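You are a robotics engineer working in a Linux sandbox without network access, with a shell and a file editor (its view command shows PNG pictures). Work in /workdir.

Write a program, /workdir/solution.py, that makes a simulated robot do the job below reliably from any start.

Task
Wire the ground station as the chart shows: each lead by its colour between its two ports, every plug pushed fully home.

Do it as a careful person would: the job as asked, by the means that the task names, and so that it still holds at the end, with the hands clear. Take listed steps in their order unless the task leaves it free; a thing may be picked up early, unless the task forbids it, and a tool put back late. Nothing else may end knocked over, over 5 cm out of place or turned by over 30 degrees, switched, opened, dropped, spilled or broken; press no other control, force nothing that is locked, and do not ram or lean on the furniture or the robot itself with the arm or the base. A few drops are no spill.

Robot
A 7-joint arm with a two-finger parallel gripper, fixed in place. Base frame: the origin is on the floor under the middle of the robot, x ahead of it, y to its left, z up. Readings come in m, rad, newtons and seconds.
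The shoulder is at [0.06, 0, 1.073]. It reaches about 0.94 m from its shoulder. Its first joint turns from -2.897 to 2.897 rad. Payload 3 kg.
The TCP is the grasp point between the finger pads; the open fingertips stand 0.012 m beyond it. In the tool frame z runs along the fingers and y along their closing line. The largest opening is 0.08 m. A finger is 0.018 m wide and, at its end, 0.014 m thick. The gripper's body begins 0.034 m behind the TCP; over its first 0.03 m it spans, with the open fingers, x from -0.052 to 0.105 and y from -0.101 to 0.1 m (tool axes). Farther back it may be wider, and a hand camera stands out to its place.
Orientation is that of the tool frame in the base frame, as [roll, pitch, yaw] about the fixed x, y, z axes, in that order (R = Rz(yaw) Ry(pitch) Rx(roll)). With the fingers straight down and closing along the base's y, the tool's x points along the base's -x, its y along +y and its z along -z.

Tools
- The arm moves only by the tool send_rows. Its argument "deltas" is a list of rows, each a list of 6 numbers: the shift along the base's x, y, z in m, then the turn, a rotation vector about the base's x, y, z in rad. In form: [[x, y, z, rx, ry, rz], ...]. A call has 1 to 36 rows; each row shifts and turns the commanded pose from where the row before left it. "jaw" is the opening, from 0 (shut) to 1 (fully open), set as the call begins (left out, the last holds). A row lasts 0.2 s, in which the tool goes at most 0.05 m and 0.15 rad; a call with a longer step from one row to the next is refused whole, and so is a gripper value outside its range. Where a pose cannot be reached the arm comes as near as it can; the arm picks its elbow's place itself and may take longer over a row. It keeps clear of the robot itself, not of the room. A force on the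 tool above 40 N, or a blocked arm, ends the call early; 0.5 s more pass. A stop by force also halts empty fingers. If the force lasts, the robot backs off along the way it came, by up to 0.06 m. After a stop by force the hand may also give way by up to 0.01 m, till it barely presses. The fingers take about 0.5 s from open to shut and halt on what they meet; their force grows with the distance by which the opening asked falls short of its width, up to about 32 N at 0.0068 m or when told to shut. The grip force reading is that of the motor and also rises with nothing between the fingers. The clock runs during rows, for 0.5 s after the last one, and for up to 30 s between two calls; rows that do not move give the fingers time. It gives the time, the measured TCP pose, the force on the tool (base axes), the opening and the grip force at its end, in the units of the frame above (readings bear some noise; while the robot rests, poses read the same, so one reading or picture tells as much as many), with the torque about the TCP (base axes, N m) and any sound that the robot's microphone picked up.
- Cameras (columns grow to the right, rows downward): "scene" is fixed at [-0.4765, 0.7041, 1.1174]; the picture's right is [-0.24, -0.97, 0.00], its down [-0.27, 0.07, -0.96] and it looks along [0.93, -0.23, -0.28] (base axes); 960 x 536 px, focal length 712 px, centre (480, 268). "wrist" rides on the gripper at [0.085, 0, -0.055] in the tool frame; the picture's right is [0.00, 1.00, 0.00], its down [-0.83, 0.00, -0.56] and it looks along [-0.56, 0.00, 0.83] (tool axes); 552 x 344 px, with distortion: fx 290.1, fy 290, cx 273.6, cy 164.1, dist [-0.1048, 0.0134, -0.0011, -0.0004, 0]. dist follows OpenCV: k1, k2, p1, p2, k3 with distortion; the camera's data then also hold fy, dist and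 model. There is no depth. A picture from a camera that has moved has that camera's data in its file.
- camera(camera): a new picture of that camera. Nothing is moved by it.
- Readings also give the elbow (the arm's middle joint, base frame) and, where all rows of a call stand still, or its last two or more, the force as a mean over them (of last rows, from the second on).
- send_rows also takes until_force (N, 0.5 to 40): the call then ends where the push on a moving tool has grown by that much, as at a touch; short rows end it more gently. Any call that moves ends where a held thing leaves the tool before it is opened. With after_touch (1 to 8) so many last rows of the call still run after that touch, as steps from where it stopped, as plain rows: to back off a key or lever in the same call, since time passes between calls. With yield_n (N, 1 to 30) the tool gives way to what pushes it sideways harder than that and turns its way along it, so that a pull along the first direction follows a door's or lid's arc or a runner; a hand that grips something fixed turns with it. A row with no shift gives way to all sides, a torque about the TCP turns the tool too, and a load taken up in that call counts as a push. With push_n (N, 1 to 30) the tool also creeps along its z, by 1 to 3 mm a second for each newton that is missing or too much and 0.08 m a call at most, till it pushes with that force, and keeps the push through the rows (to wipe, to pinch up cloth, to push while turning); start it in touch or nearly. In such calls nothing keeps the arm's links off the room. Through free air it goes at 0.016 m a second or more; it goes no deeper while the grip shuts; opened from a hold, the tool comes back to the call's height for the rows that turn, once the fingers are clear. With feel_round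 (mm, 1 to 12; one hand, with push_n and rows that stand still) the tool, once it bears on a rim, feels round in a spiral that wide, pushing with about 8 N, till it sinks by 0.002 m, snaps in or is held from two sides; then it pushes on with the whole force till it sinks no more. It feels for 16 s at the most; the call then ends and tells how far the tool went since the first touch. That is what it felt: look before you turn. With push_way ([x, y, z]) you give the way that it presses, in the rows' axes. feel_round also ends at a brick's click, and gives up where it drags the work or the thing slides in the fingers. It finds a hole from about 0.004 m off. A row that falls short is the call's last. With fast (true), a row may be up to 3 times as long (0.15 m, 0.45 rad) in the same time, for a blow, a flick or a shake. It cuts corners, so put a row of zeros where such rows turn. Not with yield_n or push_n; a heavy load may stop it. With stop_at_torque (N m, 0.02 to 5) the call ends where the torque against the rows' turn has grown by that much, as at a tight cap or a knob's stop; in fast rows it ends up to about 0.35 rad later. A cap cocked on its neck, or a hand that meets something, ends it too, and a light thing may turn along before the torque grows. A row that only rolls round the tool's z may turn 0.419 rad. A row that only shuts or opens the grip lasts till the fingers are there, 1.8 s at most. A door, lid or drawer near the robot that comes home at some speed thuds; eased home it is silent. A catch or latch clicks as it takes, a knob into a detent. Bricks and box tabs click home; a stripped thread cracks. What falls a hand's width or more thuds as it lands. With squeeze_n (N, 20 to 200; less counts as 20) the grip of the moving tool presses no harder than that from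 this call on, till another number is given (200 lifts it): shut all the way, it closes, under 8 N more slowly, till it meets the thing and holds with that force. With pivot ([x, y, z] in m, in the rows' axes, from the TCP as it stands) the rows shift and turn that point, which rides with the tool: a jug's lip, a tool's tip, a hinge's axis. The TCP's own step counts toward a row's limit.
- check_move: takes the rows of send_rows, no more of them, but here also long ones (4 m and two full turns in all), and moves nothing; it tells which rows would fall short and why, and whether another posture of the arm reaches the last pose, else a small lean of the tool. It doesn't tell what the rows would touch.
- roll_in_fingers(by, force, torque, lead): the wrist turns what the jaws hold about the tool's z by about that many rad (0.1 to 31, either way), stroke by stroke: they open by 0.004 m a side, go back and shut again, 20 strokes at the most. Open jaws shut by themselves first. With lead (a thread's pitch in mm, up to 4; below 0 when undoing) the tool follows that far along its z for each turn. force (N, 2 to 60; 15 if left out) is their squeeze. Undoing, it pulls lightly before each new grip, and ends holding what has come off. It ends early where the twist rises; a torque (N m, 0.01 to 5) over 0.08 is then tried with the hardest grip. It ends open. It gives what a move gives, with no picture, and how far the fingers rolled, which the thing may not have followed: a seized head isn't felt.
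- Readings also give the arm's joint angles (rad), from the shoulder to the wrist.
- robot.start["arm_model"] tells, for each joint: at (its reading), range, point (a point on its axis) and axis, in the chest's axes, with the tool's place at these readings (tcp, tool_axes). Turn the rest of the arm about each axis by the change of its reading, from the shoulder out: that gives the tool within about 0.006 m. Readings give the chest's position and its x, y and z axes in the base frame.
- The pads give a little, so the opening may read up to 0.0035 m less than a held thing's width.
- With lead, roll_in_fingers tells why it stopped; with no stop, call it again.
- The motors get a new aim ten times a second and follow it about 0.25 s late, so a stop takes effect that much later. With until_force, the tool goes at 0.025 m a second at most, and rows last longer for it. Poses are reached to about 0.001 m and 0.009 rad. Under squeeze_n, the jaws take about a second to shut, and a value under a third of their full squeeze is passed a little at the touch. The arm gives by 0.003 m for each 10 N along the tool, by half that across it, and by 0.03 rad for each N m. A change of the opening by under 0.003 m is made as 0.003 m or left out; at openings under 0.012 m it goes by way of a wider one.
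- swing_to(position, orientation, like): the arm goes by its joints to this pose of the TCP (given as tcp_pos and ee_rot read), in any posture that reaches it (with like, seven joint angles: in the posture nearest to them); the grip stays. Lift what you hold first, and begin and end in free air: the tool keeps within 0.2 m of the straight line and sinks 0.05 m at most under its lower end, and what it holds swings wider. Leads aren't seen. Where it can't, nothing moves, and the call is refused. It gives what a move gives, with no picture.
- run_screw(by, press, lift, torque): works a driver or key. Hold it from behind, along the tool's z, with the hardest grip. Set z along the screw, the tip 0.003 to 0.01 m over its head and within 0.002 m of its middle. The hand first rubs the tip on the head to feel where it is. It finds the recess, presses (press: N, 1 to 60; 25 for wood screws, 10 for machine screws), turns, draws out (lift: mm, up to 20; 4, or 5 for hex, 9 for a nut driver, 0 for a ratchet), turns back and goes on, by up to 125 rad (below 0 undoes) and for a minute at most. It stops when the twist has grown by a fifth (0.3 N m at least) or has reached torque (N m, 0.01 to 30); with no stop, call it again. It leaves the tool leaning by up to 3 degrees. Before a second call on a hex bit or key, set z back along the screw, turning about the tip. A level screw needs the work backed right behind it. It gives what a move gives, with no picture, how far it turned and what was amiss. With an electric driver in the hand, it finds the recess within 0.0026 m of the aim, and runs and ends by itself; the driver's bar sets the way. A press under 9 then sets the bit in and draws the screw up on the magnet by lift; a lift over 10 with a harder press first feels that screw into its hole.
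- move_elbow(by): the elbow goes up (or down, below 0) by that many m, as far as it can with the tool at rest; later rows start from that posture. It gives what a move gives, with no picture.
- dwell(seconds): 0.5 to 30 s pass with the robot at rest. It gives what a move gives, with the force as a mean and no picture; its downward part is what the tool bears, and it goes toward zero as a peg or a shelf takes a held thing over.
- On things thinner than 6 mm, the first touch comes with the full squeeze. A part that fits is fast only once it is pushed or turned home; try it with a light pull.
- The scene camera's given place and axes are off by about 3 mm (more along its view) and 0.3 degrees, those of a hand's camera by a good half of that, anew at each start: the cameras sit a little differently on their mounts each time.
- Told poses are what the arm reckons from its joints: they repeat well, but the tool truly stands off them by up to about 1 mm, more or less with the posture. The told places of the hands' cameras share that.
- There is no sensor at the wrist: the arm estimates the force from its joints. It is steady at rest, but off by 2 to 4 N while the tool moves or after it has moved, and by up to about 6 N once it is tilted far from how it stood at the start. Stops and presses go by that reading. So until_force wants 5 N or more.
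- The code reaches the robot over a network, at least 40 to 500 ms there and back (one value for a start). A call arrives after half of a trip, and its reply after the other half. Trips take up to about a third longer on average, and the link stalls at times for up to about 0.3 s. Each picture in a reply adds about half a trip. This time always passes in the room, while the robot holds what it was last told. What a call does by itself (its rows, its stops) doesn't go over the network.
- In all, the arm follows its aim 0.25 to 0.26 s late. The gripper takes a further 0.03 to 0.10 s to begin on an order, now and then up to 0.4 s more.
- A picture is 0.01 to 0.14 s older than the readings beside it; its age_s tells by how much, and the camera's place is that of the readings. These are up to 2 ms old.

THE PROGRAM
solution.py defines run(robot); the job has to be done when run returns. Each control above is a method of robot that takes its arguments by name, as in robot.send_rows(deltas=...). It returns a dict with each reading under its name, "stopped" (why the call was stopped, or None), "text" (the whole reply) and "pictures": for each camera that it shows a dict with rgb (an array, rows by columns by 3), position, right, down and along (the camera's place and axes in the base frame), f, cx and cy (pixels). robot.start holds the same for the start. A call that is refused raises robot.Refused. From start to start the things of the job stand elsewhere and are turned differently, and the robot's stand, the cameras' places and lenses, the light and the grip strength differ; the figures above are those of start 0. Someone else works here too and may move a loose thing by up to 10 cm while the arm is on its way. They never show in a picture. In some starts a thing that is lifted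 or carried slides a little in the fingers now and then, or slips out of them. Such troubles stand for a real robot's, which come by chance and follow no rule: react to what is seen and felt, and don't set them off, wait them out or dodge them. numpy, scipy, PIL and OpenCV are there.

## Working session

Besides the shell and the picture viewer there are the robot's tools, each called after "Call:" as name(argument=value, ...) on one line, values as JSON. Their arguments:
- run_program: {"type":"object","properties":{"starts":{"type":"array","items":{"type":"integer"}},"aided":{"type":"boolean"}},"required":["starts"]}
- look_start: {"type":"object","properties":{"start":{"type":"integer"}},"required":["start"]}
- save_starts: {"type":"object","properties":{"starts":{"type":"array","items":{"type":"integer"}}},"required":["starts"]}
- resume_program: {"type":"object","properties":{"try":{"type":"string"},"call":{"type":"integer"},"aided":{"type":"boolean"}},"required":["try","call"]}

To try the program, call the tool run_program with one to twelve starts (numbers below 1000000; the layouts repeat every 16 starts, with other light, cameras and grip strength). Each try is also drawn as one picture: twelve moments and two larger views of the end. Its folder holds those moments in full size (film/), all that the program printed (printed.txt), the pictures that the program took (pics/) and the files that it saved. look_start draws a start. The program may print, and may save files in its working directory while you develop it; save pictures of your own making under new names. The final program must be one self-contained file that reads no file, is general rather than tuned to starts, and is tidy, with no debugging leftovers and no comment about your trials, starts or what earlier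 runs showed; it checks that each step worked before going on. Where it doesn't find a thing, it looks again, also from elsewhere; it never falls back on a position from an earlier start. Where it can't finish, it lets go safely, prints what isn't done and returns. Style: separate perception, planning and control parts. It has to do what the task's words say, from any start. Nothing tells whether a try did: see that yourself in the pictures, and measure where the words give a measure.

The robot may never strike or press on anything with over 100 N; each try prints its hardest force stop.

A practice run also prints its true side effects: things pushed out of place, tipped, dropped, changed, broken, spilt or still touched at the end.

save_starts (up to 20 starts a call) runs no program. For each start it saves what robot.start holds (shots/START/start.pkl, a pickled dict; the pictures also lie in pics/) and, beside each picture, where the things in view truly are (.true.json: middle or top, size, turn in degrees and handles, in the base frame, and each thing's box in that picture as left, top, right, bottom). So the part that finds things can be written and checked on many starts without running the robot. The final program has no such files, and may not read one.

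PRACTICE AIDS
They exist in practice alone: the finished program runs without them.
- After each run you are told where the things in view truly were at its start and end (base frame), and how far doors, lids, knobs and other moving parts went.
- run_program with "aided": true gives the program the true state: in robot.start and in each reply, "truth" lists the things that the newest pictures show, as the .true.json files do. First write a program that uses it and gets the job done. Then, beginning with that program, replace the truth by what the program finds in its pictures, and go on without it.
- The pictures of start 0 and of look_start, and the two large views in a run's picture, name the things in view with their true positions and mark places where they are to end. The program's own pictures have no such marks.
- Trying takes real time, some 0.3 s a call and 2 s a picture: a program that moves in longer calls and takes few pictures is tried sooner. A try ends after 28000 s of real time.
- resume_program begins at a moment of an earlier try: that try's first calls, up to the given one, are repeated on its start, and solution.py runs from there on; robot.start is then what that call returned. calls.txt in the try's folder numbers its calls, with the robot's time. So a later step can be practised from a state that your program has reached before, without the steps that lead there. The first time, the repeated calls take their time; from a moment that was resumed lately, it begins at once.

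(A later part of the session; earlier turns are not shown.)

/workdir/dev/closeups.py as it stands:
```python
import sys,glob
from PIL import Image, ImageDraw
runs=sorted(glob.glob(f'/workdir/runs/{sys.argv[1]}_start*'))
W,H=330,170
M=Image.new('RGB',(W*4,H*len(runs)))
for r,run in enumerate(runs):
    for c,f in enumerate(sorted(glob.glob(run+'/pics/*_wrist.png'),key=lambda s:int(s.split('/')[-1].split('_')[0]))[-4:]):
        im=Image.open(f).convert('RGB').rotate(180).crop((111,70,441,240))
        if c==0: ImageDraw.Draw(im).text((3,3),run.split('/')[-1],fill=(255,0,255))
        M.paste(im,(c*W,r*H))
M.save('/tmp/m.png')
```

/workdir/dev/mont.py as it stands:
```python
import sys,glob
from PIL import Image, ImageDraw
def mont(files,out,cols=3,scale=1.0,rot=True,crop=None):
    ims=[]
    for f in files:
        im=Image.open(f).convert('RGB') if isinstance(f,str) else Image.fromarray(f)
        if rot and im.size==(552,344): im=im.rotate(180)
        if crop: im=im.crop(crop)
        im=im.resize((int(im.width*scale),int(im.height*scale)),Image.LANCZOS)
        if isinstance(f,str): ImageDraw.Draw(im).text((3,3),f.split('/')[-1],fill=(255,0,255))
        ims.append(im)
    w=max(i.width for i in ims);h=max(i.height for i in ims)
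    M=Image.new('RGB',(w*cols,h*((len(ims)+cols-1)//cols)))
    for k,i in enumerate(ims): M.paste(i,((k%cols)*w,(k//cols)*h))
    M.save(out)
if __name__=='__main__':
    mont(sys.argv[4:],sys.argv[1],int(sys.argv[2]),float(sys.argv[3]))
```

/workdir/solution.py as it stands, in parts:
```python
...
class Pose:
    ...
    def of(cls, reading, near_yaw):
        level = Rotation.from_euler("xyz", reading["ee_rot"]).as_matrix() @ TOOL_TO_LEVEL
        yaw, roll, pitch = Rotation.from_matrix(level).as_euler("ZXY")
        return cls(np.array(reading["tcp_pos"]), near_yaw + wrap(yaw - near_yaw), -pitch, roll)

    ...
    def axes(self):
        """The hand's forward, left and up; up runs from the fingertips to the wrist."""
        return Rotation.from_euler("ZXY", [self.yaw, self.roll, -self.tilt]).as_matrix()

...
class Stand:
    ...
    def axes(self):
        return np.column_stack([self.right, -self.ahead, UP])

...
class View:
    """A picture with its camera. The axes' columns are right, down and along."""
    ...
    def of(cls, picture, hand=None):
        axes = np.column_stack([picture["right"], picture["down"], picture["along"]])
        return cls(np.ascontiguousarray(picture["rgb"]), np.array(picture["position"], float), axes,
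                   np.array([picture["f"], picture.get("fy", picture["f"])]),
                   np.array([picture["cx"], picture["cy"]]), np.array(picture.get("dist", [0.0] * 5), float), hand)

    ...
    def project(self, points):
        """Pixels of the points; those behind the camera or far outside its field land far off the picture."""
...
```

View /tmp/m.png

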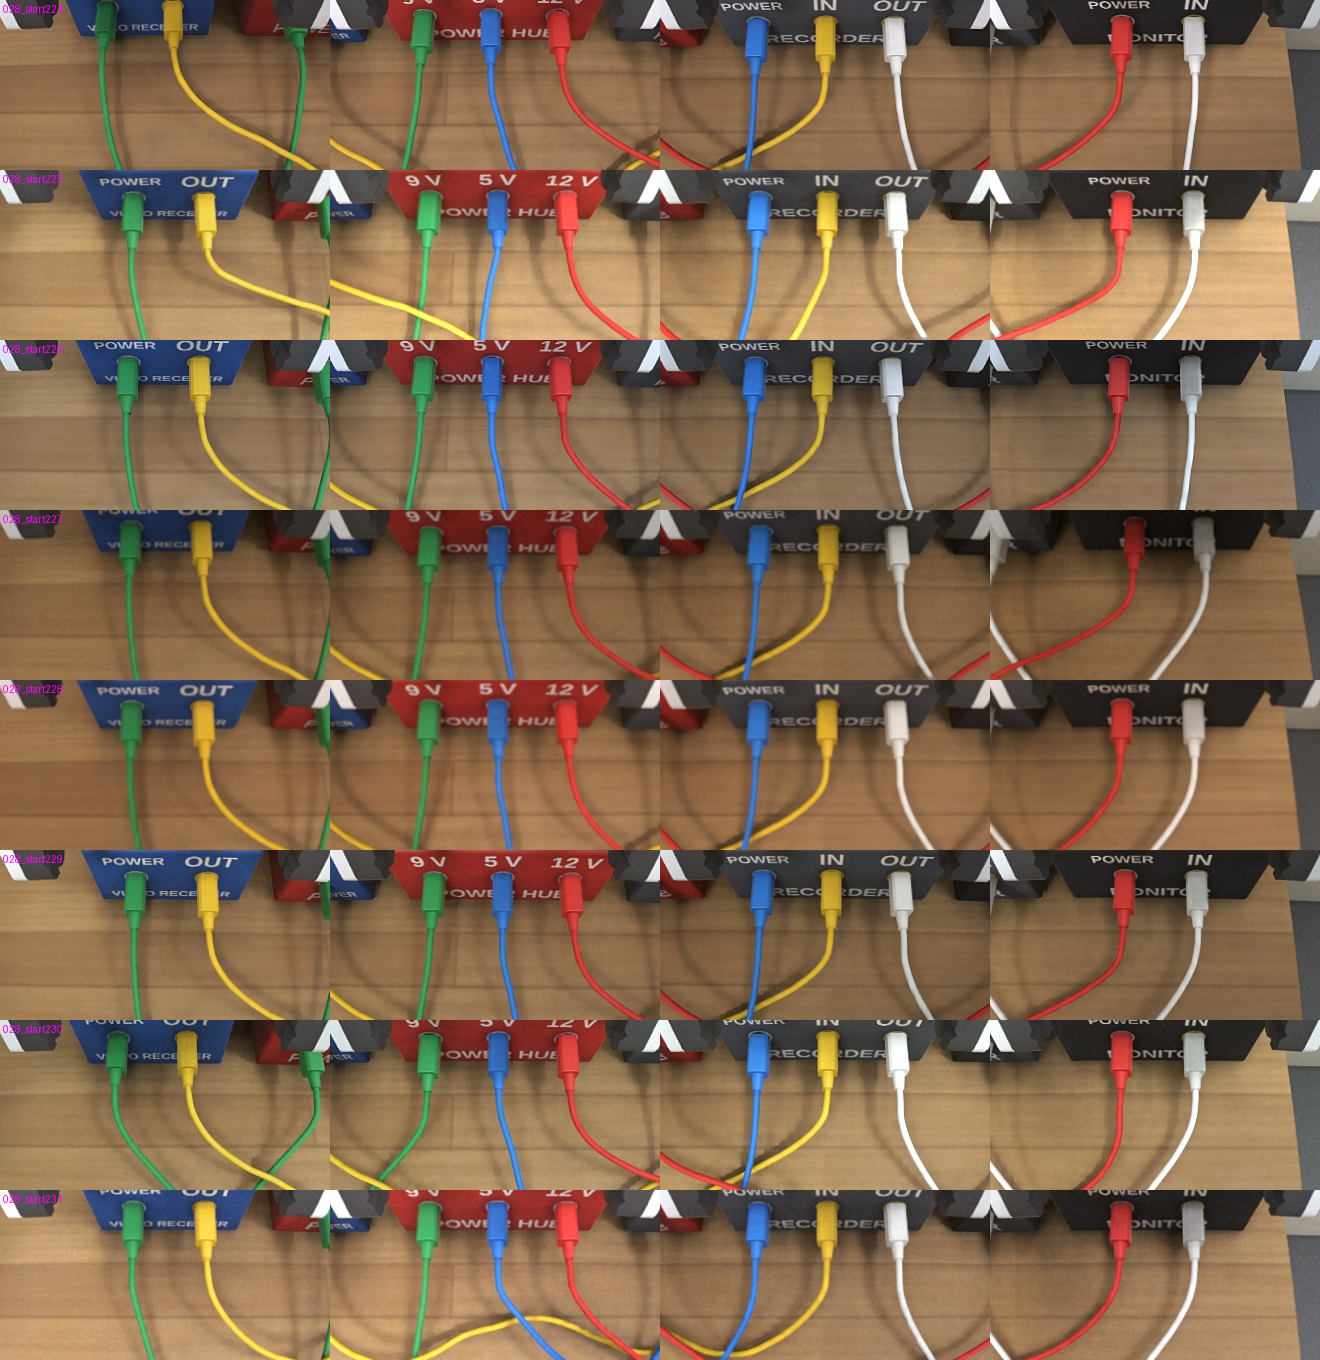

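Call:
run_program(starts=[232,233,234,235,236,237,238,239])

```text
start 232: the program ran to its end; ended at 912 s after 432 calls; force stops 0; side effects: none; picture: runs/029_start232/film.png
truly, at the start (base frame, m): red lead middle [0.433, 0.198, 0.743]; red plug middle [0.556, 0.188, 0.746], turned -109.0 degrees; red plug middle [0.537, 0.131, 0.746], turned -109.0 degrees; white lead middle [0.513, 0.036, 0.743]; white plug middle [0.631, 0.079, 0.746], turned -84.0 degrees; white plug middle [0.637, 0.019, 0.746], turned -84.0 degrees; green lead middle [0.442, -0.085, 0.743]; green plug middle [0.564, -0.069, 0.746], turned -96.0 degrees; green plug middle [0.558, -0.129, 0.746], turned -96.0 degrees; yellow lead middle [0.426, -0.25, 0.744]; yellow plug middle [0.543, -0.203, 0.746], turned -83.0 degrees; yellow plug middle [0.549, -0.255, 0.746], turned -77.0 degrees; blue lead middle [0.43, -0.307, 0.744]; blue plug middle [0.553, -0.332, 0.746], turned -114.0 degrees; blue plug middle [0.523, -0.383, 0.746], turned -117.0 degrees
truly, at the end (base frame, m): red lead middle [0.576, -0.169, 0.759]; red plug middle [0.671, -0.034, 0.776], turned -90.0 degrees; red plug middle [0.671, -0.31, 0.776], turned -90.0 degrees; white lead middle [0.566, -0.281, 0.767]; white plug middle [0.673, -0.358, 0.776], turned -90.0 degrees; white plug middle [0.673, -0.21, 0.776], turned 76.0 degrees; green lead middle [0.556, 0.127, 0.755]; green plug middle [0.671, 0.194, 0.776], turned -90.0 degrees; green plug middle [0.671, 0.058, 0.776], turned -90.0 degrees; yellow lead middle [0.589, -0.009, 0.764]; yellow plug middle [0.673, -0.164, 0.776], turned 90.0 degrees; yellow plug middle [0.673, 0.146, 0.776], turned -90.0 degrees; blue lead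 middle [0.555, -0.05, 0.762]; blue plug middle [0.671, 0.012, 0.776], turned -70.0 degrees; blue plug middle [0.671, -0.118, 0.776], turned -90.0 degrees
All five leads are wired as the chart shows.

start 233: the program ran to its end; ended at 922 s after 414 calls; force stops 0; side effects: none; picture: runs/029_start233/film.png
truly, at the start (base frame, m): red lead middle [0.13, 0.485, 0.743]; red plug middle [0.157, 0.606, 0.746], turned -25.0 degrees; red plug middle [0.209, 0.578, 0.746], turned -29.0 degrees; white lead middle [0.231, 0.497, 0.743]; white plug middle [0.293, 0.606, 0.746], turned -39.0 degrees; white plug middle [0.337, 0.565, 0.746], turned -45.0 degrees; green lead middle [0.299, 0.387, 0.743]; green plug middle [0.372, 0.486, 0.746], turned -51.0 degrees; green plug middle [0.41, 0.44, 0.746], turned -51.0 degrees; yellow lead middle [0.225, 0.294, 0.741]; yellow plug middle [0.297, 0.397, 0.747], turned -48.0 degrees; yellow plug middle [0.336, 0.352, 0.746], turned -49.0 degrees; blue lead middle [0.385, 0.156, 0.742]; blue plug middle [0.453, 0.259, 0.746], turned -48.0 degrees; blue plug middle [0.494, 0.214, 0.746], turned -48.0 degrees; wiring chart middle [0.568, 0.744, 0.963], turned -47.0 degrees
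truly, at the end (base frame, m): red lead middle [0.425, 0.397, 0.766]; red plug middle [0.587, 0.361, 0.775], turned -45.0 degrees; red plug middle [0.392, 0.556, 0.776], turned -145.0 degrees; white lead middle [0.491, 0.296, 0.756]; white plug middle [0.518, 0.433, 0.776], turned -45.0 degrees; white plug middle [0.623, 0.329, 0.776], turned -45.0 degrees; green lead middle [0.196, 0.591, 0.755]; green plug middle [0.231, 0.718, 0.776], turned -45.0 degrees; green plug middle [0.327, 0.621, 0.776], turned -45.0 degrees; yellow lead middle [0.316, 0.515, 0.759]; yellow plug middle [0.267, 0.685, 0.776], turned -45.0 degrees; yellow plug middle [0.486, 0.466, 0.776], turned -45.0 degrees; blue lead middle [0.323, 0.463, 0.756]; blue plug middle [0.36, 0.589, 0.776], turned -45.0 degrees; blue plug middle [0.452, 0.497, 0.776], turned -45.0 degrees
All five leads are wired as the chart shows.

start 234: the program ran to its end; ended at 852 s after 420 calls; force stops 0; side effects: none; picture: runs/029_start234/film.png
truly, at the start (base frame, m): red lead middle [0.125, 0.749, 0.743]; red plug middle [0.223, 0.825, 0.746], turned -67.0 degrees; red plug middle [0.247, 0.77, 0.746], turned -67.0 degrees; white lead middle [0.332, 0.513, 0.745]; white plug middle [0.343, 0.639, 0.746], turned -17.0 degrees; white plug middle [0.399, 0.617, 0.746], turned -18.0 degrees; green lead middle [0.358, 0.466, 0.743]; green plug middle [0.448, 0.55, 0.746], turned -58.0 degrees; green plug middle [0.477, 0.497, 0.746], turned -63.0 degrees; yellow lead middle [0.439, 0.364, 0.743]; yellow plug middle [0.53, 0.45, 0.746], turned -60.0 degrees; yellow plug middle [0.56, 0.398, 0.746], turned -60.0 degrees; blue lead middle [0.5, 0.273, 0.743]; blue plug middle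 [0.597, 0.349, 0.746], turned -66.0 degrees; blue plug middle [0.621, 0.294, 0.746], turned -66.0 degrees
truly, at the end (base frame, m): red lead middle [0.5, 0.465, 0.767]; red plug middle [0.658, 0.432, 0.776], turned -45.0 degrees; red plug middle [0.463, 0.627, 0.776], turned -45.0 degrees; white lead middle [0.561, 0.368, 0.756]; white plug middle [0.589, 0.504, 0.776], turned -45.0 degrees; white plug middle [0.694, 0.4, 0.776], turned -45.0 degrees; green lead middle [0.269, 0.659, 0.756]; green plug middle [0.302, 0.788, 0.776], turned -45.0 degrees; green plug middle [0.398, 0.692, 0.776], turned -45.0 degrees; yellow lead middle [0.386, 0.587, 0.759]; yellow plug middle [0.337, 0.756, 0.776], turned -45.0 degrees; yellow plug middle [0.557, 0.537, 0.776], turned -45.0 degrees; blue lead middle [0.397, 0.53, 0.757]; blue plug middle [0.43, 0.66, 0.776], turned -45.0 degrees; blue plug middle [0.522, 0.568, 0.776], turned -45.0 degrees
All five leads are wired as the chart shows.

start 235: the program ran to its end; ended at 991 s after 482 calls; force stops 0; side effects: none; picture: runs/029_start235/film.png
truly, at the start (base frame, m): red lead middle [0.137, 0.588, 0.743]; red plug middle [0.208, 0.689, 0.746], turned -49.0 degrees; red plug middle [0.247, 0.644, 0.746], turned -49.0 degrees; white lead middle [0.337, 0.478, 0.743]; white plug middle [0.402, 0.585, 0.746], turned -45.0 degrees; white plug middle [0.445, 0.543, 0.746], turned -45.0 degrees; green lead middle [0.352, 0.448, 0.743]; green plug middle [0.415, 0.554, 0.746], turned -45.0 degrees; green plug middle [0.457, 0.511, 0.746], turned -46.0 degrees; yellow lead middle [0.371, 0.335, 0.743]; yellow plug middle [0.422, 0.45, 0.746], turned -38.0 degrees; yellow plug middle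 [0.469, 0.413, 0.746], turned -38.0 degrees; blue lead middle [0.498, 0.382, 0.743]; blue plug middle [0.538, 0.501, 0.746], turned -38.0 degrees; blue plug middle [0.585, 0.464, 0.746], turned -38.0 degrees
truly, at the end (base frame, m): red lead middle [0.499, 0.467, 0.767]; red plug middle [0.658, 0.432, 0.776], turned -45.0 degrees; red plug middle [0.463, 0.627, 0.776], turned -45.0 degrees; white lead middle [0.563, 0.379, 0.767]; white plug middle [0.694, 0.399, 0.776], turned -45.0 degrees; white plug middle [0.589, 0.504, 0.776], turned 1.0 degrees; green lead middle [0.271, 0.657, 0.756]; green plug middle [0.302, 0.788, 0.776], turned -45.0 degrees; green plug middle [0.398, 0.692, 0.776], turned -45.0 degrees; yellow lead middle [0.386, 0.587, 0.758]; yellow plug middle [0.337, 0.756, 0.776], turned -45.0 degrees; yellow plug middle [0.556, 0.537, 0.776], turned -45.0 degrees; blue lead middle [0.401, 0.527, 0.756]; blue plug middle [0.43, 0.66, 0.776], turned -45.0 degrees; blue plug middle [0.522, 0.568, 0.776], turned -45.0 degrees
All five leads are wired as the chart shows.

start 236: the program ran to its end; ended at 918 s after 425 calls; force stops 0; side effects: none; picture: runs/029_start236/film.png
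truly, at the start (base frame, m): red lead middle [0.148, 0.615, 0.743]; red plug middle [0.178, 0.734, 0.746], turned -28.0 degrees; red plug middle [0.231, 0.706, 0.746], turned -28.0 degrees; white lead middle [0.225, 0.484, 0.743]; white plug middle [0.257, 0.605, 0.746], turned -29.0 degrees; white plug middle [0.31, 0.577, 0.746], turned -29.0 degrees; green lead middle [0.359, 0.436, 0.743]; green plug middle [0.381, 0.557, 0.746], turned -28.0 degrees; green plug middle [0.434, 0.528, 0.746], turned -28.0 degrees; yellow lead middle [0.334, 0.327, 0.743]; yellow plug middle [0.391, 0.438, 0.746], turned -41.0 degrees; yellow plug middle [0.436, 0.399, 0.746], turned -41.0 degrees; blue lead middle [0.45, 0.2, 0.743]; blue plug middle [0.485, 0.318, 0.746], turned -31.0 degrees; blue plug middle [0.537, 0.287, 0.746], turned -31.0 degrees
truly, at the end (base frame, m): red lead middle [0.433, 0.463, 0.764]; red plug middle [0.587, 0.432, 0.776], turned -45.0 degrees; red plug middle [0.392, 0.627, 0.776], turned -45.0 degrees; white lead middle [0.491, 0.367, 0.757]; white plug middle [0.518, 0.504, 0.776], turned -45.0 degrees; white plug middle [0.623, 0.399, 0.776], turned -45.0 degrees; green lead middle [0.209, 0.657, 0.772]; green plug middle [0.327, 0.692, 0.776], turned 135.0 degrees; green plug middle [0.231, 0.788, 0.776], turned -45.0 degrees; yellow lead middle [0.315, 0.587, 0.759]; yellow plug middle [0.267, 0.756, 0.776], turned -45.0 degrees; yellow plug middle [0.486, 0.537, 0.776], turned -45.0 degrees; blue lead middle [0.326, 0.531, 0.757]; blue plug middle [0.36, 0.66, 0.776], turned -45.0 degrees; blue plug middle [0.452, 0.568, 0.776], turned -45.0 degrees
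All five leads are wired as the chart shows.

start 237: the program ran to its end; ended at 938 s after 431 calls; force stops 0; side effects: none; picture: runs/029_start237/film.png
truly, at the start (base frame, m): red lead middle [0.189, 0.699, 0.743]; red plug middle [0.271, 0.791, 0.746], turned -56.0 degrees; red plug middle [0.305, 0.741, 0.746], turned -56.0 degrees; white lead middle [0.301, 0.552, 0.743]; white plug middle [0.382, 0.647, 0.746], turned -55.0 degrees; white plug middle [0.417, 0.598, 0.746], turned -55.0 degrees; green lead middle [0.378, 0.425, 0.743]; green plug middle [0.444, 0.529, 0.746], turned -47.0 degrees; green plug middle [0.485, 0.485, 0.746], turned -47.0 degrees; yellow lead middle [0.516, 0.301, 0.743]; yellow plug middle [0.555, 0.42, 0.746], turned -32.0 degrees; yellow plug middle [0.606, 0.388, 0.746], turned -32.0 degrees; blue lead middle [0.567, 0.209, 0.743]; blue plug middle [0.643, 0.306, 0.746], turned -52.0 degrees; blue plug middle [0.68, 0.259, 0.746], turned -52.0 degrees
truly, at the end (base frame, m): red lead middle [0.527, 0.429, 0.758]; red plug middle [0.498, 0.591, 0.775], turned -45.0 degrees; red plug middle [0.693, 0.397, 0.776], turned -45.0 degrees; white lead middle [0.598, 0.343, 0.767]; white plug middle [0.729, 0.364, 0.776], turned -45.0 degrees; white plug middle [0.624, 0.469, 0.776], turned 38.0 degrees; green lead middle [0.303, 0.625, 0.756]; green plug middle [0.337, 0.753, 0.776], turned -45.0 degrees; green plug middle [0.433, 0.657, 0.776], turned -45.0 degrees; yellow lead middle [0.422, 0.551, 0.76]; yellow plug middle [0.373, 0.72, 0.776], turned -45.0 degrees; yellow plug middle [0.592, 0.501, 0.776], turned -45.0 degrees; blue lead middle [0.43, 0.497, 0.756]; blue plug middle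 [0.466, 0.624, 0.776], turned -45.0 degrees; blue plug middle [0.558, 0.532, 0.776], turned -45.0 degrees
All five leads are wired as the chart shows.

start 238: the program ran to its end; ended at 1107 s after 511 calls; force stops 0; side effects: none; picture: runs/029_start238/film.png
truly, at the start (base frame, m): red lead middle [0.175, 0.479, 0.745]; red plug middle [0.198, 0.6, 0.746], turned -26.0 degrees; red plug middle [0.249, 0.577, 0.747], turned -23.0 degrees; white lead middle [0.202, 0.455, 0.744]; white plug middle [0.308, 0.522, 0.746], turned -72.0 degrees; white plug middle [0.327, 0.465, 0.746], turned -67.0 degrees; green lead middle [0.362, 0.268, 0.743]; green plug middle [0.361, 0.392, 0.746], turned -14.0 degrees; green plug middle [0.419, 0.377, 0.746], turned -14.0 degrees; yellow lead middle [0.486, 0.204, 0.744]; yellow plug middle [0.466, 0.329, 0.746], turned -6.0 degrees; yellow plug middle [0.526, 0.321, 0.746], turned -7.0 degrees; blue lead middle [0.471, 0.185, 0.745]; blue plug middle [0.579, 0.244, 0.747], turned -76.0 degrees; blue plug middle [0.595, 0.186, 0.746], turned -76.0 degrees
truly, at the end (base frame, m): red lead middle [0.492, 0.323, 0.758]; red plug middle [0.463, 0.485, 0.776], turned -45.0 degrees; red plug middle [0.658, 0.29, 0.776], turned -45.0 degrees; white lead middle [0.56, 0.228, 0.758]; white plug middle [0.694, 0.258, 0.776], turned 135.0 degrees; white plug middle [0.589, 0.363, 0.776], turned 133.0 degrees; green lead middle [0.268, 0.518, 0.757]; green plug middle [0.302, 0.647, 0.776], turned -45.0 degrees; green plug middle [0.398, 0.551, 0.776], turned -45.0 degrees; yellow lead middle [0.386, 0.445, 0.764]; yellow plug middle [0.556, 0.395, 0.776], turned 135.0 degrees; yellow plug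 middle [0.337, 0.614, 0.776], turned 136.0 degrees; blue lead middle [0.394, 0.392, 0.754]; blue plug middle [0.43, 0.518, 0.776], turned -45.0 degrees; blue plug middle [0.522, 0.426, 0.776], turned -45.0 degrees
All five leads are wired as the chart shows.

start 239: the program ran to its end; ended at 885 s after 424 calls; force stops 0; side effects: none; picture: runs/029_start239/film.png
truly, at the start (base frame, m): red lead middle [-0.001, 0.594, 0.743]; red plug middle [0.107, 0.652, 0.746], turned -76.0 degrees; red plug middle [0.122, 0.594, 0.746], turned -76.0 degrees; white lead middle [0.188, 0.434, 0.743]; white plug middle [0.264, 0.534, 0.746], turned -51.0 degrees; white plug middle [0.302, 0.487, 0.746], turned -51.0 degrees; green lead middle [0.236, 0.3, 0.745]; green plug middle [0.286, 0.414, 0.747], turned -34.0 degrees; green plug middle [0.327, 0.381, 0.749], turned -36.0 degrees; yellow lead middle [0.288, 0.351, 0.743]; yellow plug middle [0.397, 0.414, 0.746], turned -74.0 degrees; yellow plug middle [0.413, 0.356, 0.746], turned -74.0 degrees; blue lead middle [0.402, 0.239, 0.743]; blue plug middle [0.479, 0.335, 0.746], turned -53.0 degrees; blue plug middle [0.515, 0.287, 0.746], turned -53.0 degrees
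truly, at the end (base frame, m): red lead middle [0.386, 0.358, 0.76]; red plug middle [0.357, 0.521, 0.776], turned -45.0 degrees; red plug middle [0.552, 0.326, 0.776], turned -45.0 degrees; white lead middle [0.457, 0.271, 0.767]; white plug middle [0.587, 0.293, 0.776], turned -45.0 degrees; white plug middle [0.483, 0.398, 0.776], turned -61.0 degrees; green lead middle [0.161, 0.556, 0.755]; green plug middle [0.196, 0.682, 0.776], turned -45.0 degrees; green plug middle [0.292, 0.586, 0.776], turned -45.0 degrees; yellow lead middle [0.28, 0.479, 0.759]; yellow plug middle [0.231, 0.65, 0.776], turned -45.0 degrees; yellow plug middle [0.45, 0.431, 0.776], turned -45.0 degrees; blue lead middle [0.289, 0.426, 0.756]; blue plug middle [0.324, 0.553, 0.776], turned -45.0 degrees; blue plug middle [0.416, 0.461, 0.777], turned -45.0 degrees
All five leads are wired as the chart shows.
```

```bash
cd /workdir && sed -n '30,75p' runs/028_start231/calls.txt | cut -c1-260; cat runs/028_start231/printed.txt
```

```text
30 43.7 s send_rows
31 43.8 s camera
32 46.2 s send_rows
33 47.0 s send_rows
34 49.1 s send_rows
35 50.1 s send_rows
36 51.2 s send_rows
37 53.6 s send_rows
38 64.6 s send_rows
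39 67.1 s send_rows
40 68.2 s send_rows
41 69.3 s send_rows
42 75.7 s send_rows
43 77.2 s send_rows
44 77.3 s camera
45 79.0 s send_rows
46 79.2 s camera
47 81.7 s send_rows
48 81.8 s camera
49 83.5 s send_rows
50 83.7 s camera
51 91.0 s send_rows
52 91.2 s camera
53 92.8 s send_rows
54 93.6 s send_rows
55 95.7 s send_rows
56 96.7 s send_rows
57 97.9 s send_rows
58 100.2 s send_rows
59 110.8 s send_rows
60 117.3 s send_rows
61 123.9 s send_rows
62 126.5 s send_rows
63 127.6 s send_rows
64 128.6 s send_rows
65 135.1 s send_rows
66 136.5 s send_rows
67 136.6 s camera
68 138.4 s send_rows
69 138.5 s camera
70 140.2 s send_rows
71 140.4 s camera
72 142.9 s send_rows
73 143.0 s camera
74 149.5 s send_rows
75 149.6 s camera
All five leads are wired as the chart shows.
```

```bash
cd /workdir && python3 dev/closeups.py 029 && cat runs/029_start238/pics/$(ls runs/029_start238/pics | grep json | sed -n 20p) | head -c 900; echo; ls runs/029_start238/pics | head -40 | tr '\n' ' '; echo; awk '{print $4}' runs/02[89]*/calls.txt | sort | uniq -c
```

```text
{"position": [0.3616, 0.2526, 1.0391], "right": [-0.7041, 0.7101, -0.0016], "down": [0.6782, 0.6732, 0.2949], "along": [0.2104, 0.2066, -0.9556], "f": 290.1, "cx": 273.6, "cy": 164.1, "fy": 290.0, "dist": [-0.1048, 0.0134, -0.0011, -0.0004, 0], "model": "radial", "age_s": 0.033}
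000_scene.json 000_scene.png 000_wrist.json 000_wrist.png 002_wrist.json 002_wrist.png 005_wrist.json 005_wrist.png 007_wrist.json 007_wrist.png 010_wrist.json 010_wrist.png 012_wrist.json 012_wrist.png 014_wrist.json 014_wrist.png 017_wrist.json 017_wrist.png 019_wrist.json 019_wrist.png 021_wrist.json 021_wrist.png 025_wrist.json 025_wrist.png 028_wrist.json 028_wrist.png 030_wrist.json 030_wrist.png 032_wrist.json 032_wrist.png 035_wrist.json 035_wrist.png 038_wrist.json 038_wrist.png 064_wrist.json 064_wrist.png 066_wrist.json 066_wrist.png 069_wrist.json 069_wrist.png 
   1461 camera
     47 move_elbow
   5454 send_rows
```

View /tmp/m.png

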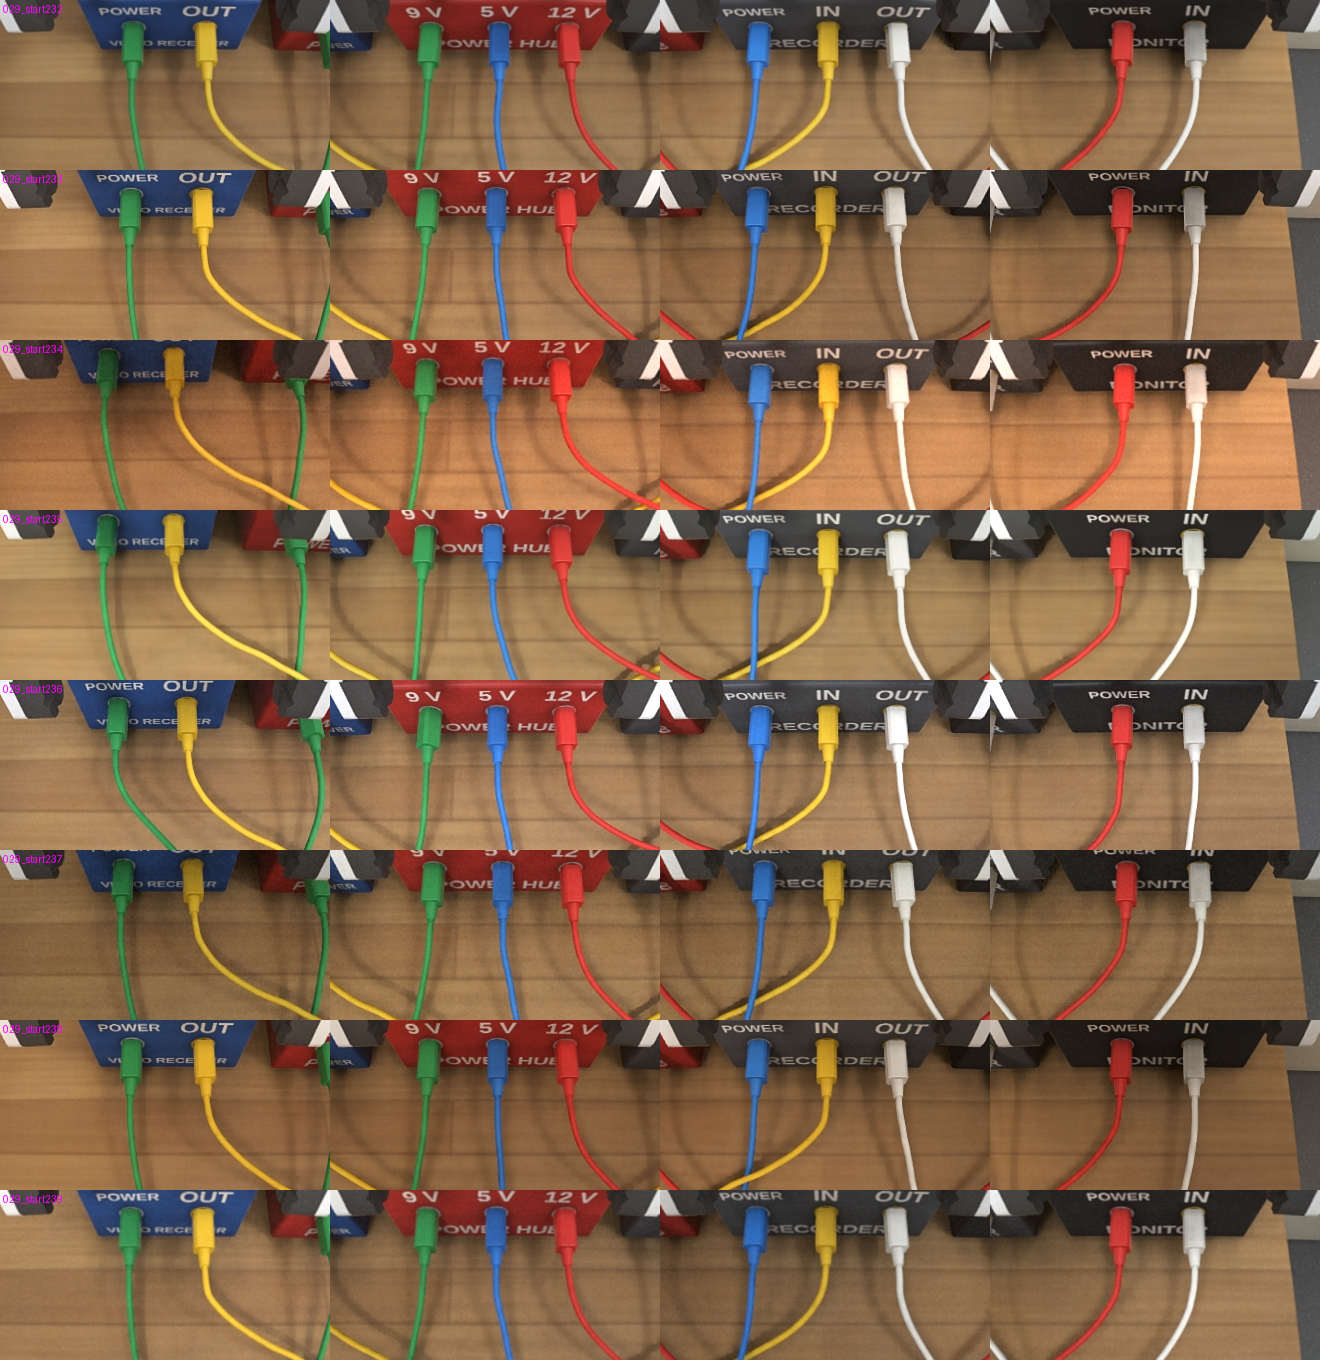

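```bash
cd /workdir && cat > dev/steps.py <<'E'
import sys,glob,json,numpy as np,cv2
sys.path.insert(0,'/workdir')
sys.dont_write_bytecode=True
import solution as S
for run in sorted(r for p in sys.argv[1:] for r in glob.glob(f'/workdir/runs/{p}_start*')):
    calls=[l.split() for l in open(run+'/calls.txt') if l[0].isdigit()]
    cams=[(int(c[0]),float(c[1])) for c in calls if c[3]=='camera']
    pics=sorted(glob.glob(run+'/pics/*_wrist.json'),key=lambda s:int(s.split('/')[-1].split('_')[0]))[1:]
    assert len(pics)==len(cams),(len(pics),len(cams))
    out=[];since=0
    for k in range(10,len(cams)-1):
        j=json.load(open(pics[k])); z=j['position'][2]-0.74
        if z<0.2 and k<len(cams)-4:
            rgb=cv2.imread(pics[k][:-4]+'png')[...,::-1]
            v=S.View.of(dict(j,rgb=rgb))
            tool=v.axes@np.array([[0,1,0],[-0.83,0,-0.56],[-0.56,0,0.83]])
            tcp=v.position-tool@np.array([0.085,0,-0.055])
            u,w=np.rint(v.project(np.append(tcp[:2],0.75))).astype(int)
            r,g,b=np.median(rgb[max(w-4,0):w+5,u-3:u+4].reshape(-1,3),0)+1
            c='R' if r>1.9*g else 'B' if b>1.5*r else 'G' if g>1.3*r else 'Y' if g>1.9*b else 'W' if b>0.8*r else '?'
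            out.append(f"{'' if since==4 else '['+str(since)+']'}{c}{cams[k+1][0]-cams[k][0]-1}@{pics[k].split('/')[-1].split('_')[0]}"); since=0
        else: since+=1
    print(run[-3:],len(out),' '.join(out),since)
E
python3 dev/steps.py 028 029
```

```text
224 14 R11@037 R14@062 W11@090 W13@114 G19@139 G19@171 Y22@201 Y19@235 B20@265 B21@296 W26@328 W19@366 R19@395 R21@425 7
225 14 R13@038 R13@067 W11@095 W14@119 G20@146 G20@178 Y22@209 [11]Y22@259 B23@291 B21@326 W25@358 W21@394 R22@426 R18@458 7
226 13 R16@039 W11@073 W15@097 B20@126 B17@158 Y19@187 Y17@217 B19@245 B18@276 W25@304 W19@341 R26@371 R21@408 7
227 13 R11@038 R15@063 W18@093 G25@127 G21@166 Y22@199 Y21@232 B21@264 B20@296 W26@326 W17@364 R17@391 R19@419 7
228 13 R11@037 R13@062 W16@090 G19@121 G21@153 Y18@186 Y20@215 B21@246 B21@279 W22@310 W19@344 R22@374 R21@407 7
229 14 R12@038 R14@064 W12@093 W14@118 G26@144 G21@184 Y20@217 Y17@248 B17@276 B20@304 W23@334 W21@369 R18@400 R18@428 7
230 14 R11@039 R14@065 W17@093 W14@126 G22@152 G21@187 Y24@219 Y19@255 B22@285 B24@318 W26@352 W21@390 R21@421 R22@452 7
231 14 R12@037 R14@063 W12@092 W14@117 G21@143 G18@177 Y21@206 Y17@240 B19@268 [15]B16@347 W27@373 W22@412 R22@444 R21@477 7
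232 14 R12@038 R14@064 W13@093 W13@120 G21@145 G19@179 Y22@209 Y18@244 B23@273 B19@307 W26@336 W21@374 R23@405 R20@440 7
233 13 R16@038 W12@071 W14@096 G23@123 G18@160 Y21@190 Y22@222 B20@255 B21@286 W25@318 W18@354 R27@382 R18@421 7
234 14 R11@038 R13@063 W15@091 ?13@122 G21@146 G19@180 Y20@210 Y21@241 B18@273 B16@302 W26@328 ?22@366 R17@398 R20@425 7
235 17 B16@037 R11@069 R14@094 W7@122 W6@140 W7@156 G23@174 G22@211 W16@244 Y18@272 Y21@300 B21@332 B18@363 W26@392 W21@429 R18@460 R22@488 7
236 14 R11@038 R14@063 W12@092 W14@117 G24@144 G22@181 Y20@215 Y19@246 B21@276 B21@308 W21@339 W19@372 R19@401 R20@430 7
237 14 R11@038 R15@064 W12@096 W14@121 G20@147 G17@180 Y21@208 Y21@241 B18@273 B20@302 W26@332 W21@370 R25@402 R22@438 7
238 15 R18@038 W7@074 W7@093 G21@111 G18@145 B26@176 B21@215 [11]Y30@262 Y18@305 [11]R22@348 R22@382 [11]W4@428 [11]W7@457 [11]W25@487 ?18@524 7
239 14 R13@038 R14@066 W12@095 W16@120 G26@149 G17@188 Y18@216 Y21@245 B17@277 B17@305 W25@332 W18@369 R24@397 R18@432 7
```

```bash
cd /workdir && p=runs/029_start235/pics; q=runs/029_start238/pics; ls runs/028_start231/pics | grep png | sed -n '52,72p' | tr '\n' ' '; python3 dev/mont.py /tmp/m.png 3 0.8 $p/122_wrist.png $p/140_wrist.png $p/156_wrist.png $p/244_wrist.png $q/074_wrist.png $q/093_wrist.png $q/428_wrist.png $q/457_wrist.png $q/487_wrist.png
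```

```text
240_wrist.png 259_wrist.png 261_wrist.png 263_wrist.png 265_wrist.png 268_wrist.png 289_wrist.png 291_wrist.png 293_wrist.png 295_wrist.png 298_wrist.png 300_wrist.png 302_wrist.png 304_wrist.png 306_wrist.png 308_wrist.png 310_wrist.png 339_wrist.png 341_wrist.png 343_wrist.png 345_wrist.png 
```

View /tmp/m.png

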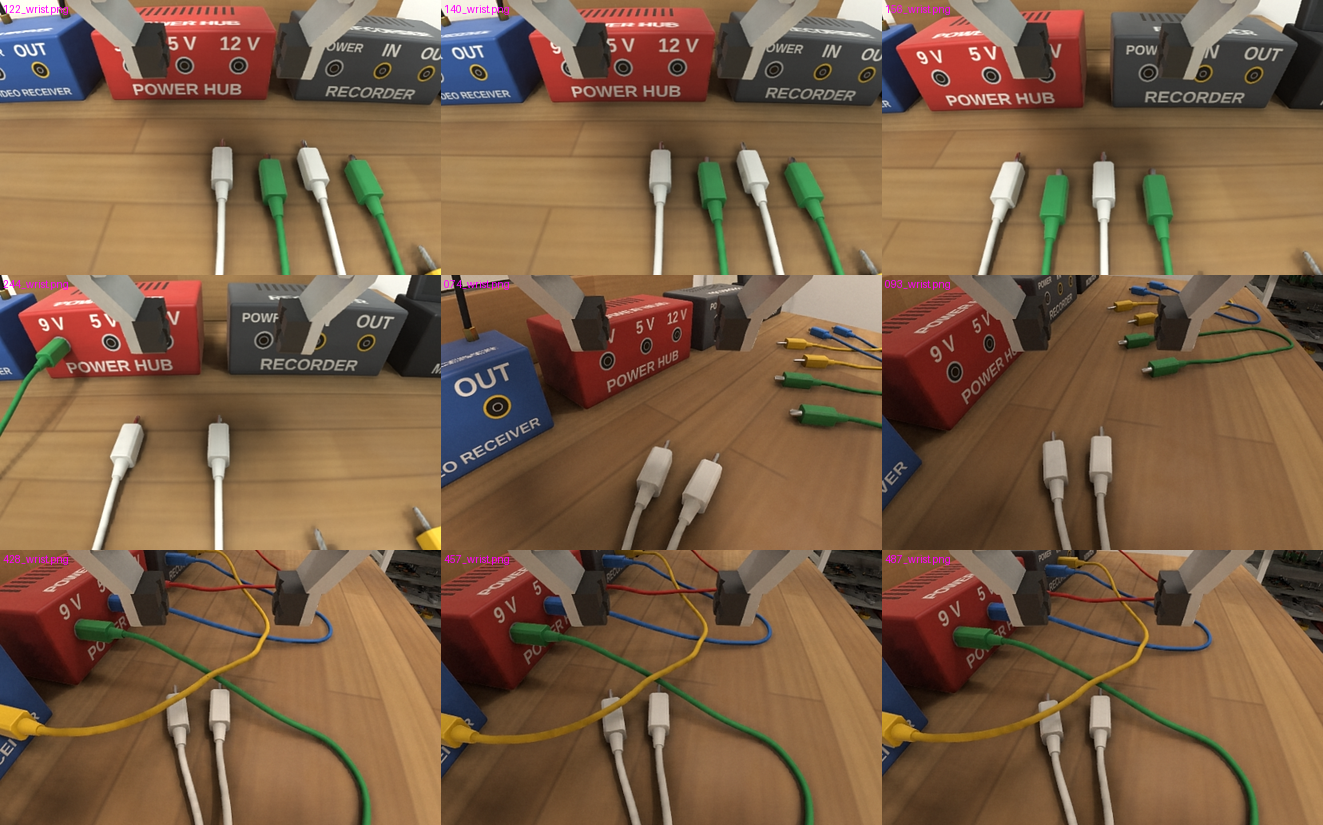

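```bash
cd /workdir && cp solution.py old/final_028.py && python3 - <<'E'
import glob,re,collections,numpy as np
rows=[]
for f in sorted(glob.glob('/workdir/runs/0[12][0-9]_start*/log.txt')):
    n=int(f.split('/')[-2][:3])
    if n<15: continue
    col=None;cost=None;L=open(f).read().splitlines()
    for i,l in enumerate(L):
        m=re.match(r" choices \[\('(\w+)'",l)
        if m: col=m.group(1)
        m=re.match(r" grasp ([\d.]+)",l)
        if m: cost=float(m.group(1))
        if "{'jaw': 0.0}" in l:
            w=float(re.search(r' w ([\d.]+)',l).group(1))
            miss=any('MISS' in x for x in L[i+1:i+3])
            rows.append((f.split('/')[-2],col,cost,w,miss))
for c in ('red','green','blue','yellow','white'):
    w=np.array([r[3] for r in rows if r[1]==c])
    print(c,len(w),np.percentile(w*1e3,[0,5,25,50,75,95,100]).round(1))
for r in rows:
    if r[4] or r[3]>0.0139: print(r)
E
sed -n '105,114p' runs/029_start235/calls.txt; cat dev/debug.py | head -50
```

```text
red 162 [11.5 11.9 12.  12.1 12.2 12.4 15. ]
green 94 [ 0.  11.4 12.  12.1 12.2 12.4 14.8]
blue 85 [11.5 11.9 12.  12.1 12.2 12.3 12.5]
yellow 88 [11.7 11.9 12.  12.1 12.2 12.3 12.5]
white 166 [ 0.  11.9 12.  12.1 12.2 12.3 14.8]
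('015_start137', 'red', 0.44, 0.0148, False)
('015_start142', 'white', 0.0, 0.0148, False)
('016_start149', 'red', 0.25, 0.0147, False)
('016_start149', 'red', 0.0, 0.0144, False)
('017_start165', 'red', 0.28, 0.0148, False)
('017_start172', 'green', 0.17, 0.0148, False)
('023_start182', 'red', 2.24, 0.0141, False)
('023_start185', 'red', 0.38, 0.015, False)
105 224.3 s send_rows
106 226.4 s send_rows
107 226.5 s camera
108 228.2 s send_rows
109 228.2 s camera
110 229.9 s send_rows
111 229.9 s camera
112 232.3 s send_rows
113 232.4 s camera
114 239.3 s send_rows

import pickle, traceback
TRUTH, PICS, MAPS, STATE, LINES = [], [], [], {}, []
def LOG(*a):
    LINES.append(' '.join(str(x) for x in a))
def SHOW(st,p):
    l=st.row.local(p.centre)*1e3
    return f"({l[0]:.0f},{l[1]:.0f} y{np.degrees(wrap(p.yaw-st.row.yaw)):.0f}"+(f" z{l[2]:.0f} p{np.degrees(p.pitch):.0f}" if l[2]>7.3 else "")+f" m{p.match*100:.0f})"
def VERSUS(colour,centre,axes):
    T=[t for t in TRUTH if t['name']==colour+' plug']
    if not T: return ''
    mid=centre+axes[:,0]*(0.001 if colour in('white','yellow') else -0.001)
    t=min(T,key=lambda t:np.linalg.norm(t['centre']-mid)); yaw=np.arctan2(axes[1,0],axes[0,0])
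    e=Stand(np.array(t['centre']),yaw).local(mid)*1e3
    return f"[err r{e[0]:.1f} o{e[1]:.1f} u{e[2]:.1f} yaw{np.degrees(wrap(yaw-np.radians(t['yaw']+90))):.0f} pitch{np.degrees(np.arcsin(axes[2,0])):.1f} true tilt{t['tilt']}]"
def HOLD(h,pose):
    return f'{(h.offset*1e3).round(1)} {np.degrees(h.pitch):.0f}'
_run=run
def run(robot):
    try:
        _run(robot)
    except Exception:
        LOG(traceback.format_exc()); print(traceback.format_exc()[-500:])
    job=STATE.pop('job')
    print('seated',job.planner and len(job.planner.seated),'t',job.arm.reading['time_s'],'surveys',len(MAPS))
    open('log.txt','w').write('\n'.join(LINES)+'\n')
    pickle.dump(dict(STATE,pics=PICS),open('state.pkl','wb'))
    ims=[]
    for M in MAPS:
        right,out=np.meshgrid(np.arange(-0.3,0.68,0.0022),np.arange(-0.03,0.39,0.0022)); P=M.row.at(right,out,0.003)
        im=np.zeros(P.shape,np.uint8); near=np.full(right.shape,9.)
        for s in M.sights:
            d=np.linalg.norm(P-s.view.position,axis=2); use=(s.view.sample((1-s.fingers).astype(np.float32),P)>0.99)&(d<near)
            im[use]=s.view.sample(s.view.rgb,P)[use]; near[use]=d[use]
        cv2.putText(im,str(len(ims)),(5,20),0,0.7,(255,0,255),2); ims.append(im)
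    if ims:
        ims+=[0*ims[0]]*(-len(ims)%4)
        cv2.imwrite('maps.png',np.vstack([np.hstack(ims[k:k+4]) for k in range(0,len(ims),4)])[...,::-1])
```

```bash
cd /workdir && sed -n '114,150p' runs/029_start235/calls.txt | tr '\n' ';'; echo; sed -n '70,98p' runs/029_start238/calls.txt | tr '\n' ';'; cat > solution.py <<'E'
def run(robot):
    print(robot.start["text"][:900])
E
```

```text
114 239.3 s send_rows;115 239.3 s camera;116 240.8 s send_rows;117 242.8 s send_rows;118 243.9 s send_rows;119 245.0 s send_rows;120 250.9 s send_rows;121 252.8 s send_rows;122 252.9 s camera;123 254.5 s send_rows;124 254.6 s camera;125 256.2 s send_rows;126 256.3 s camera;127 257.9 s send_rows;128 258.0 s camera;129 263.8 s send_rows;130 263.9 s camera;131 265.4 s send_rows;132 266.2 s send_rows;133 268.3 s send_rows;134 269.3 s send_rows;135 270.4 s send_rows;136 276.3 s send_rows;137 279.3 s send_rows;138 279.4 s camera;139 281.8 s send_rows;140 281.8 s camera;141 283.5 s send_rows;142 283.5 s camera;143 285.1 s send_rows;144 285.3 s camera;145 291.5 s send_rows;146 291.6 s camera;147 294.1 s send_rows;148 296.2 s send_rows;149 297.2 s send_rows;150 298.3 s send_rows;
70 158.7 s camera;71 160.6 s send_rows;72 160.8 s camera;73 168.2 s send_rows;74 168.5 s camera;75 170.2 s send_rows;76 171.1 s send_rows;77 173.4 s send_rows;78 174.5 s send_rows;79 175.7 s send_rows;80 181.8 s send_rows;81 185.3 s send_rows;82 185.5 s camera;83 187.4 s send_rows;84 187.6 s camera;85 190.2 s send_rows;86 190.4 s camera;87 192.3 s send_rows;88 192.6 s camera;89 199.2 s send_rows;90 199.5 s camera;91 201.2 s send_rows;92 202.1 s send_rows;93 204.2 s send_rows;94 205.4 s send_rows;95 206.6 s send_rows;96 209.0 s send_rows;97 218.8 s send_rows;98 222.6 s send_rows;
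```

Call:
resume_program(try="029_start235", call=118)

```text
start 235: the program ran to its end; ended at 244 s after 0 calls; force stops 0; side effects: ground green lead a is still touched; picture: runs/030_start235/film.png
truly, at the start (base frame, m): red lead middle [0.137, 0.588, 0.743]; red plug middle [0.208, 0.689, 0.746], turned -49.0 degrees; red plug middle [0.247, 0.644, 0.746], turned -49.0 degrees; white lead middle [0.337, 0.478, 0.743]; white plug middle [0.402, 0.585, 0.746], turned -45.0 degrees; white plug middle [0.445, 0.543, 0.746], turned -45.0 degrees; green lead middle [0.352, 0.448, 0.743]; green plug middle [0.415, 0.554, 0.746], turned -45.0 degrees; green plug middle [0.457, 0.511, 0.746], turned -46.0 degrees; yellow lead middle [0.371, 0.335, 0.743]; yellow plug middle [0.422, 0.45, 0.746], turned -38.0 degrees; yellow plug middle [0.469, 0.413, 0.746], turned -38.0 degrees; blue lead middle [0.498, 0.382, 0.743]; blue plug middle [0.538, 0.501, 0.746], turned -38.0 degrees; blue plug middle [0.585, 0.464, 0.746], turned -38.0 degrees
truly, at the end (base frame, m): white lead middle [0.337, 0.478, 0.743]; white plug middle [0.402, 0.585, 0.746], turned -45.0 degrees; white plug middle [0.445, 0.543, 0.746], turned -45.0 degrees; green lead middle [0.352, 0.448, 0.743]; green plug middle [0.415, 0.554, 0.746], turned -45.0 degrees; green plug middle [0.457, 0.511, 0.746], turned -46.0 degrees; yellow lead middle [0.371, 0.335, 0.743]; yellow plug middle [0.422, 0.45, 0.746], turned -38.0 degrees; yellow plug middle [0.469, 0.413, 0.746], turned -38.0 degrees; blue lead middle [0.483, 0.248, 0.743]; blue plug middle [0.514, 0.378, 0.746], turned -28.0 degrees; blue plug middle [0.557, 0.33, 0.747], turned -32.0 degrees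; wiring chart middle [0.65, 0.798, 0.963], turned -44.0 degrees
time_s: 243.9
tcp_pos: [0.4, 0.5828, 0.7662]
ee_rot: [3.141, 0.202, -2.361]
contact_force: [0.6, 0.5, 0.8]
moment: [-0.07, -0.01, -0.19]
gripper_width: 0.023
grasp_force: 0.0
joint angles: [1.042, 0.78, -0.002, 1.822, -0.148, 0.349, 0.396]
elbow: [0.2019, 0.2421, 1.2399]
joints allow a turn about the tool's z of: [2.443, -4.538]
chest position: [0.0001, 0.0, 1.0729]
chest axes: [[1.0, 0.0, 0.0], [0.0, 1.0, 0.0], [0.0, 0.0, 1.0]]
stopped in row 1: the force on the tool changed by as much as was asked; the commanded pose now lies on the row's line, as far along as the tool got
```

Call:
resume_program(try="029_start238", call=78)

```text
start 238: the program ran to its end; ended at 175 s after 0 calls; force stops 0; side effects: ground white lead a is still touched; picture: runs/031_start238/film.png
truly, at the start (base frame, m): red lead middle [0.175, 0.479, 0.745]; red plug middle [0.198, 0.6, 0.746], turned -26.0 degrees; red plug middle [0.249, 0.577, 0.747], turned -23.0 degrees; white lead middle [0.202, 0.455, 0.744]; white plug middle [0.308, 0.522, 0.746], turned -72.0 degrees; white plug middle [0.327, 0.465, 0.746], turned -67.0 degrees; green lead middle [0.362, 0.268, 0.743]; green plug middle [0.361, 0.392, 0.746], turned -14.0 degrees; green plug middle [0.419, 0.377, 0.746], turned -14.0 degrees; yellow lead middle [0.486, 0.204, 0.744]; yellow plug middle [0.466, 0.329, 0.746], turned -6.0 degrees; yellow plug middle [0.526, 0.321, 0.746], turned -7.0 degrees; blue lead middle [0.471, 0.185, 0.745]; blue plug middle [0.579, 0.244, 0.747], turned -76.0 degrees; blue plug middle [0.595, 0.186, 0.746], turned -76.0 degrees
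truly, at the end (base frame, m): red lead middle [-0.055, 0.621, 0.743]; red plug middle [0.038, 0.707, 0.747], turned -54.0 degrees; red plug middle [0.064, 0.643, 0.746], turned -59.0 degrees; white lead middle [0.2, 0.559, 0.757]; white plug middle [0.316, 0.524, 0.746], turned -111.0 degrees; white plug middle [0.304, 0.498, 0.746], turned 12.0 degrees; green lead middle [0.362, 0.268, 0.743]; green plug middle [0.361, 0.392, 0.746], turned -14.0 degrees; green plug middle [0.419, 0.377, 0.746], turned -14.0 degrees; yellow lead middle [0.486, 0.204, 0.744]; yellow plug middle [0.466, 0.329, 0.746], turned -6.0 degrees; yellow plug middle [0.526, 0.321, 0.746], turned -7.0 degrees; blue lead middle [0.471, 0.185, 0.745]; blue plug middle [0.579, 0.244, 0.747], turned -76.0 degrees; blue plug middle [0.595, 0.186, 0.746], turned -76.0 degrees; wiring chart middle [0.649, 0.66, 0.963], turned -46.0 degrees
time_s: 174.5
tcp_pos: [0.3113, 0.4947, 0.767]
ee_rot: [3.138, 0.199, 2.562]
contact_force: [0.0, -0.3, 2.2]
moment: [-0.16, 0.05, 0.11]
gripper_width: 0.0228
grasp_force: 0.0
joint angles: [1.644, 0.653, -0.475, 2.143, 0.201, 0.457, 1.644]
elbow: [0.0791, 0.252, 1.2792]
joints allow a turn about the tool's z of: [0.873, -6.109]
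chest position: [-0.0001, 0.0, 1.0731]
chest axes: [[1.0, 0.0, 0.0], [0.0, 1.0, 0.0], [0.0, 0.0, 1.0]]
stopped in row 1: the force on the tool changed by as much as was asked; the commanded pose now lies on the row's line, as far along as the tool got
```

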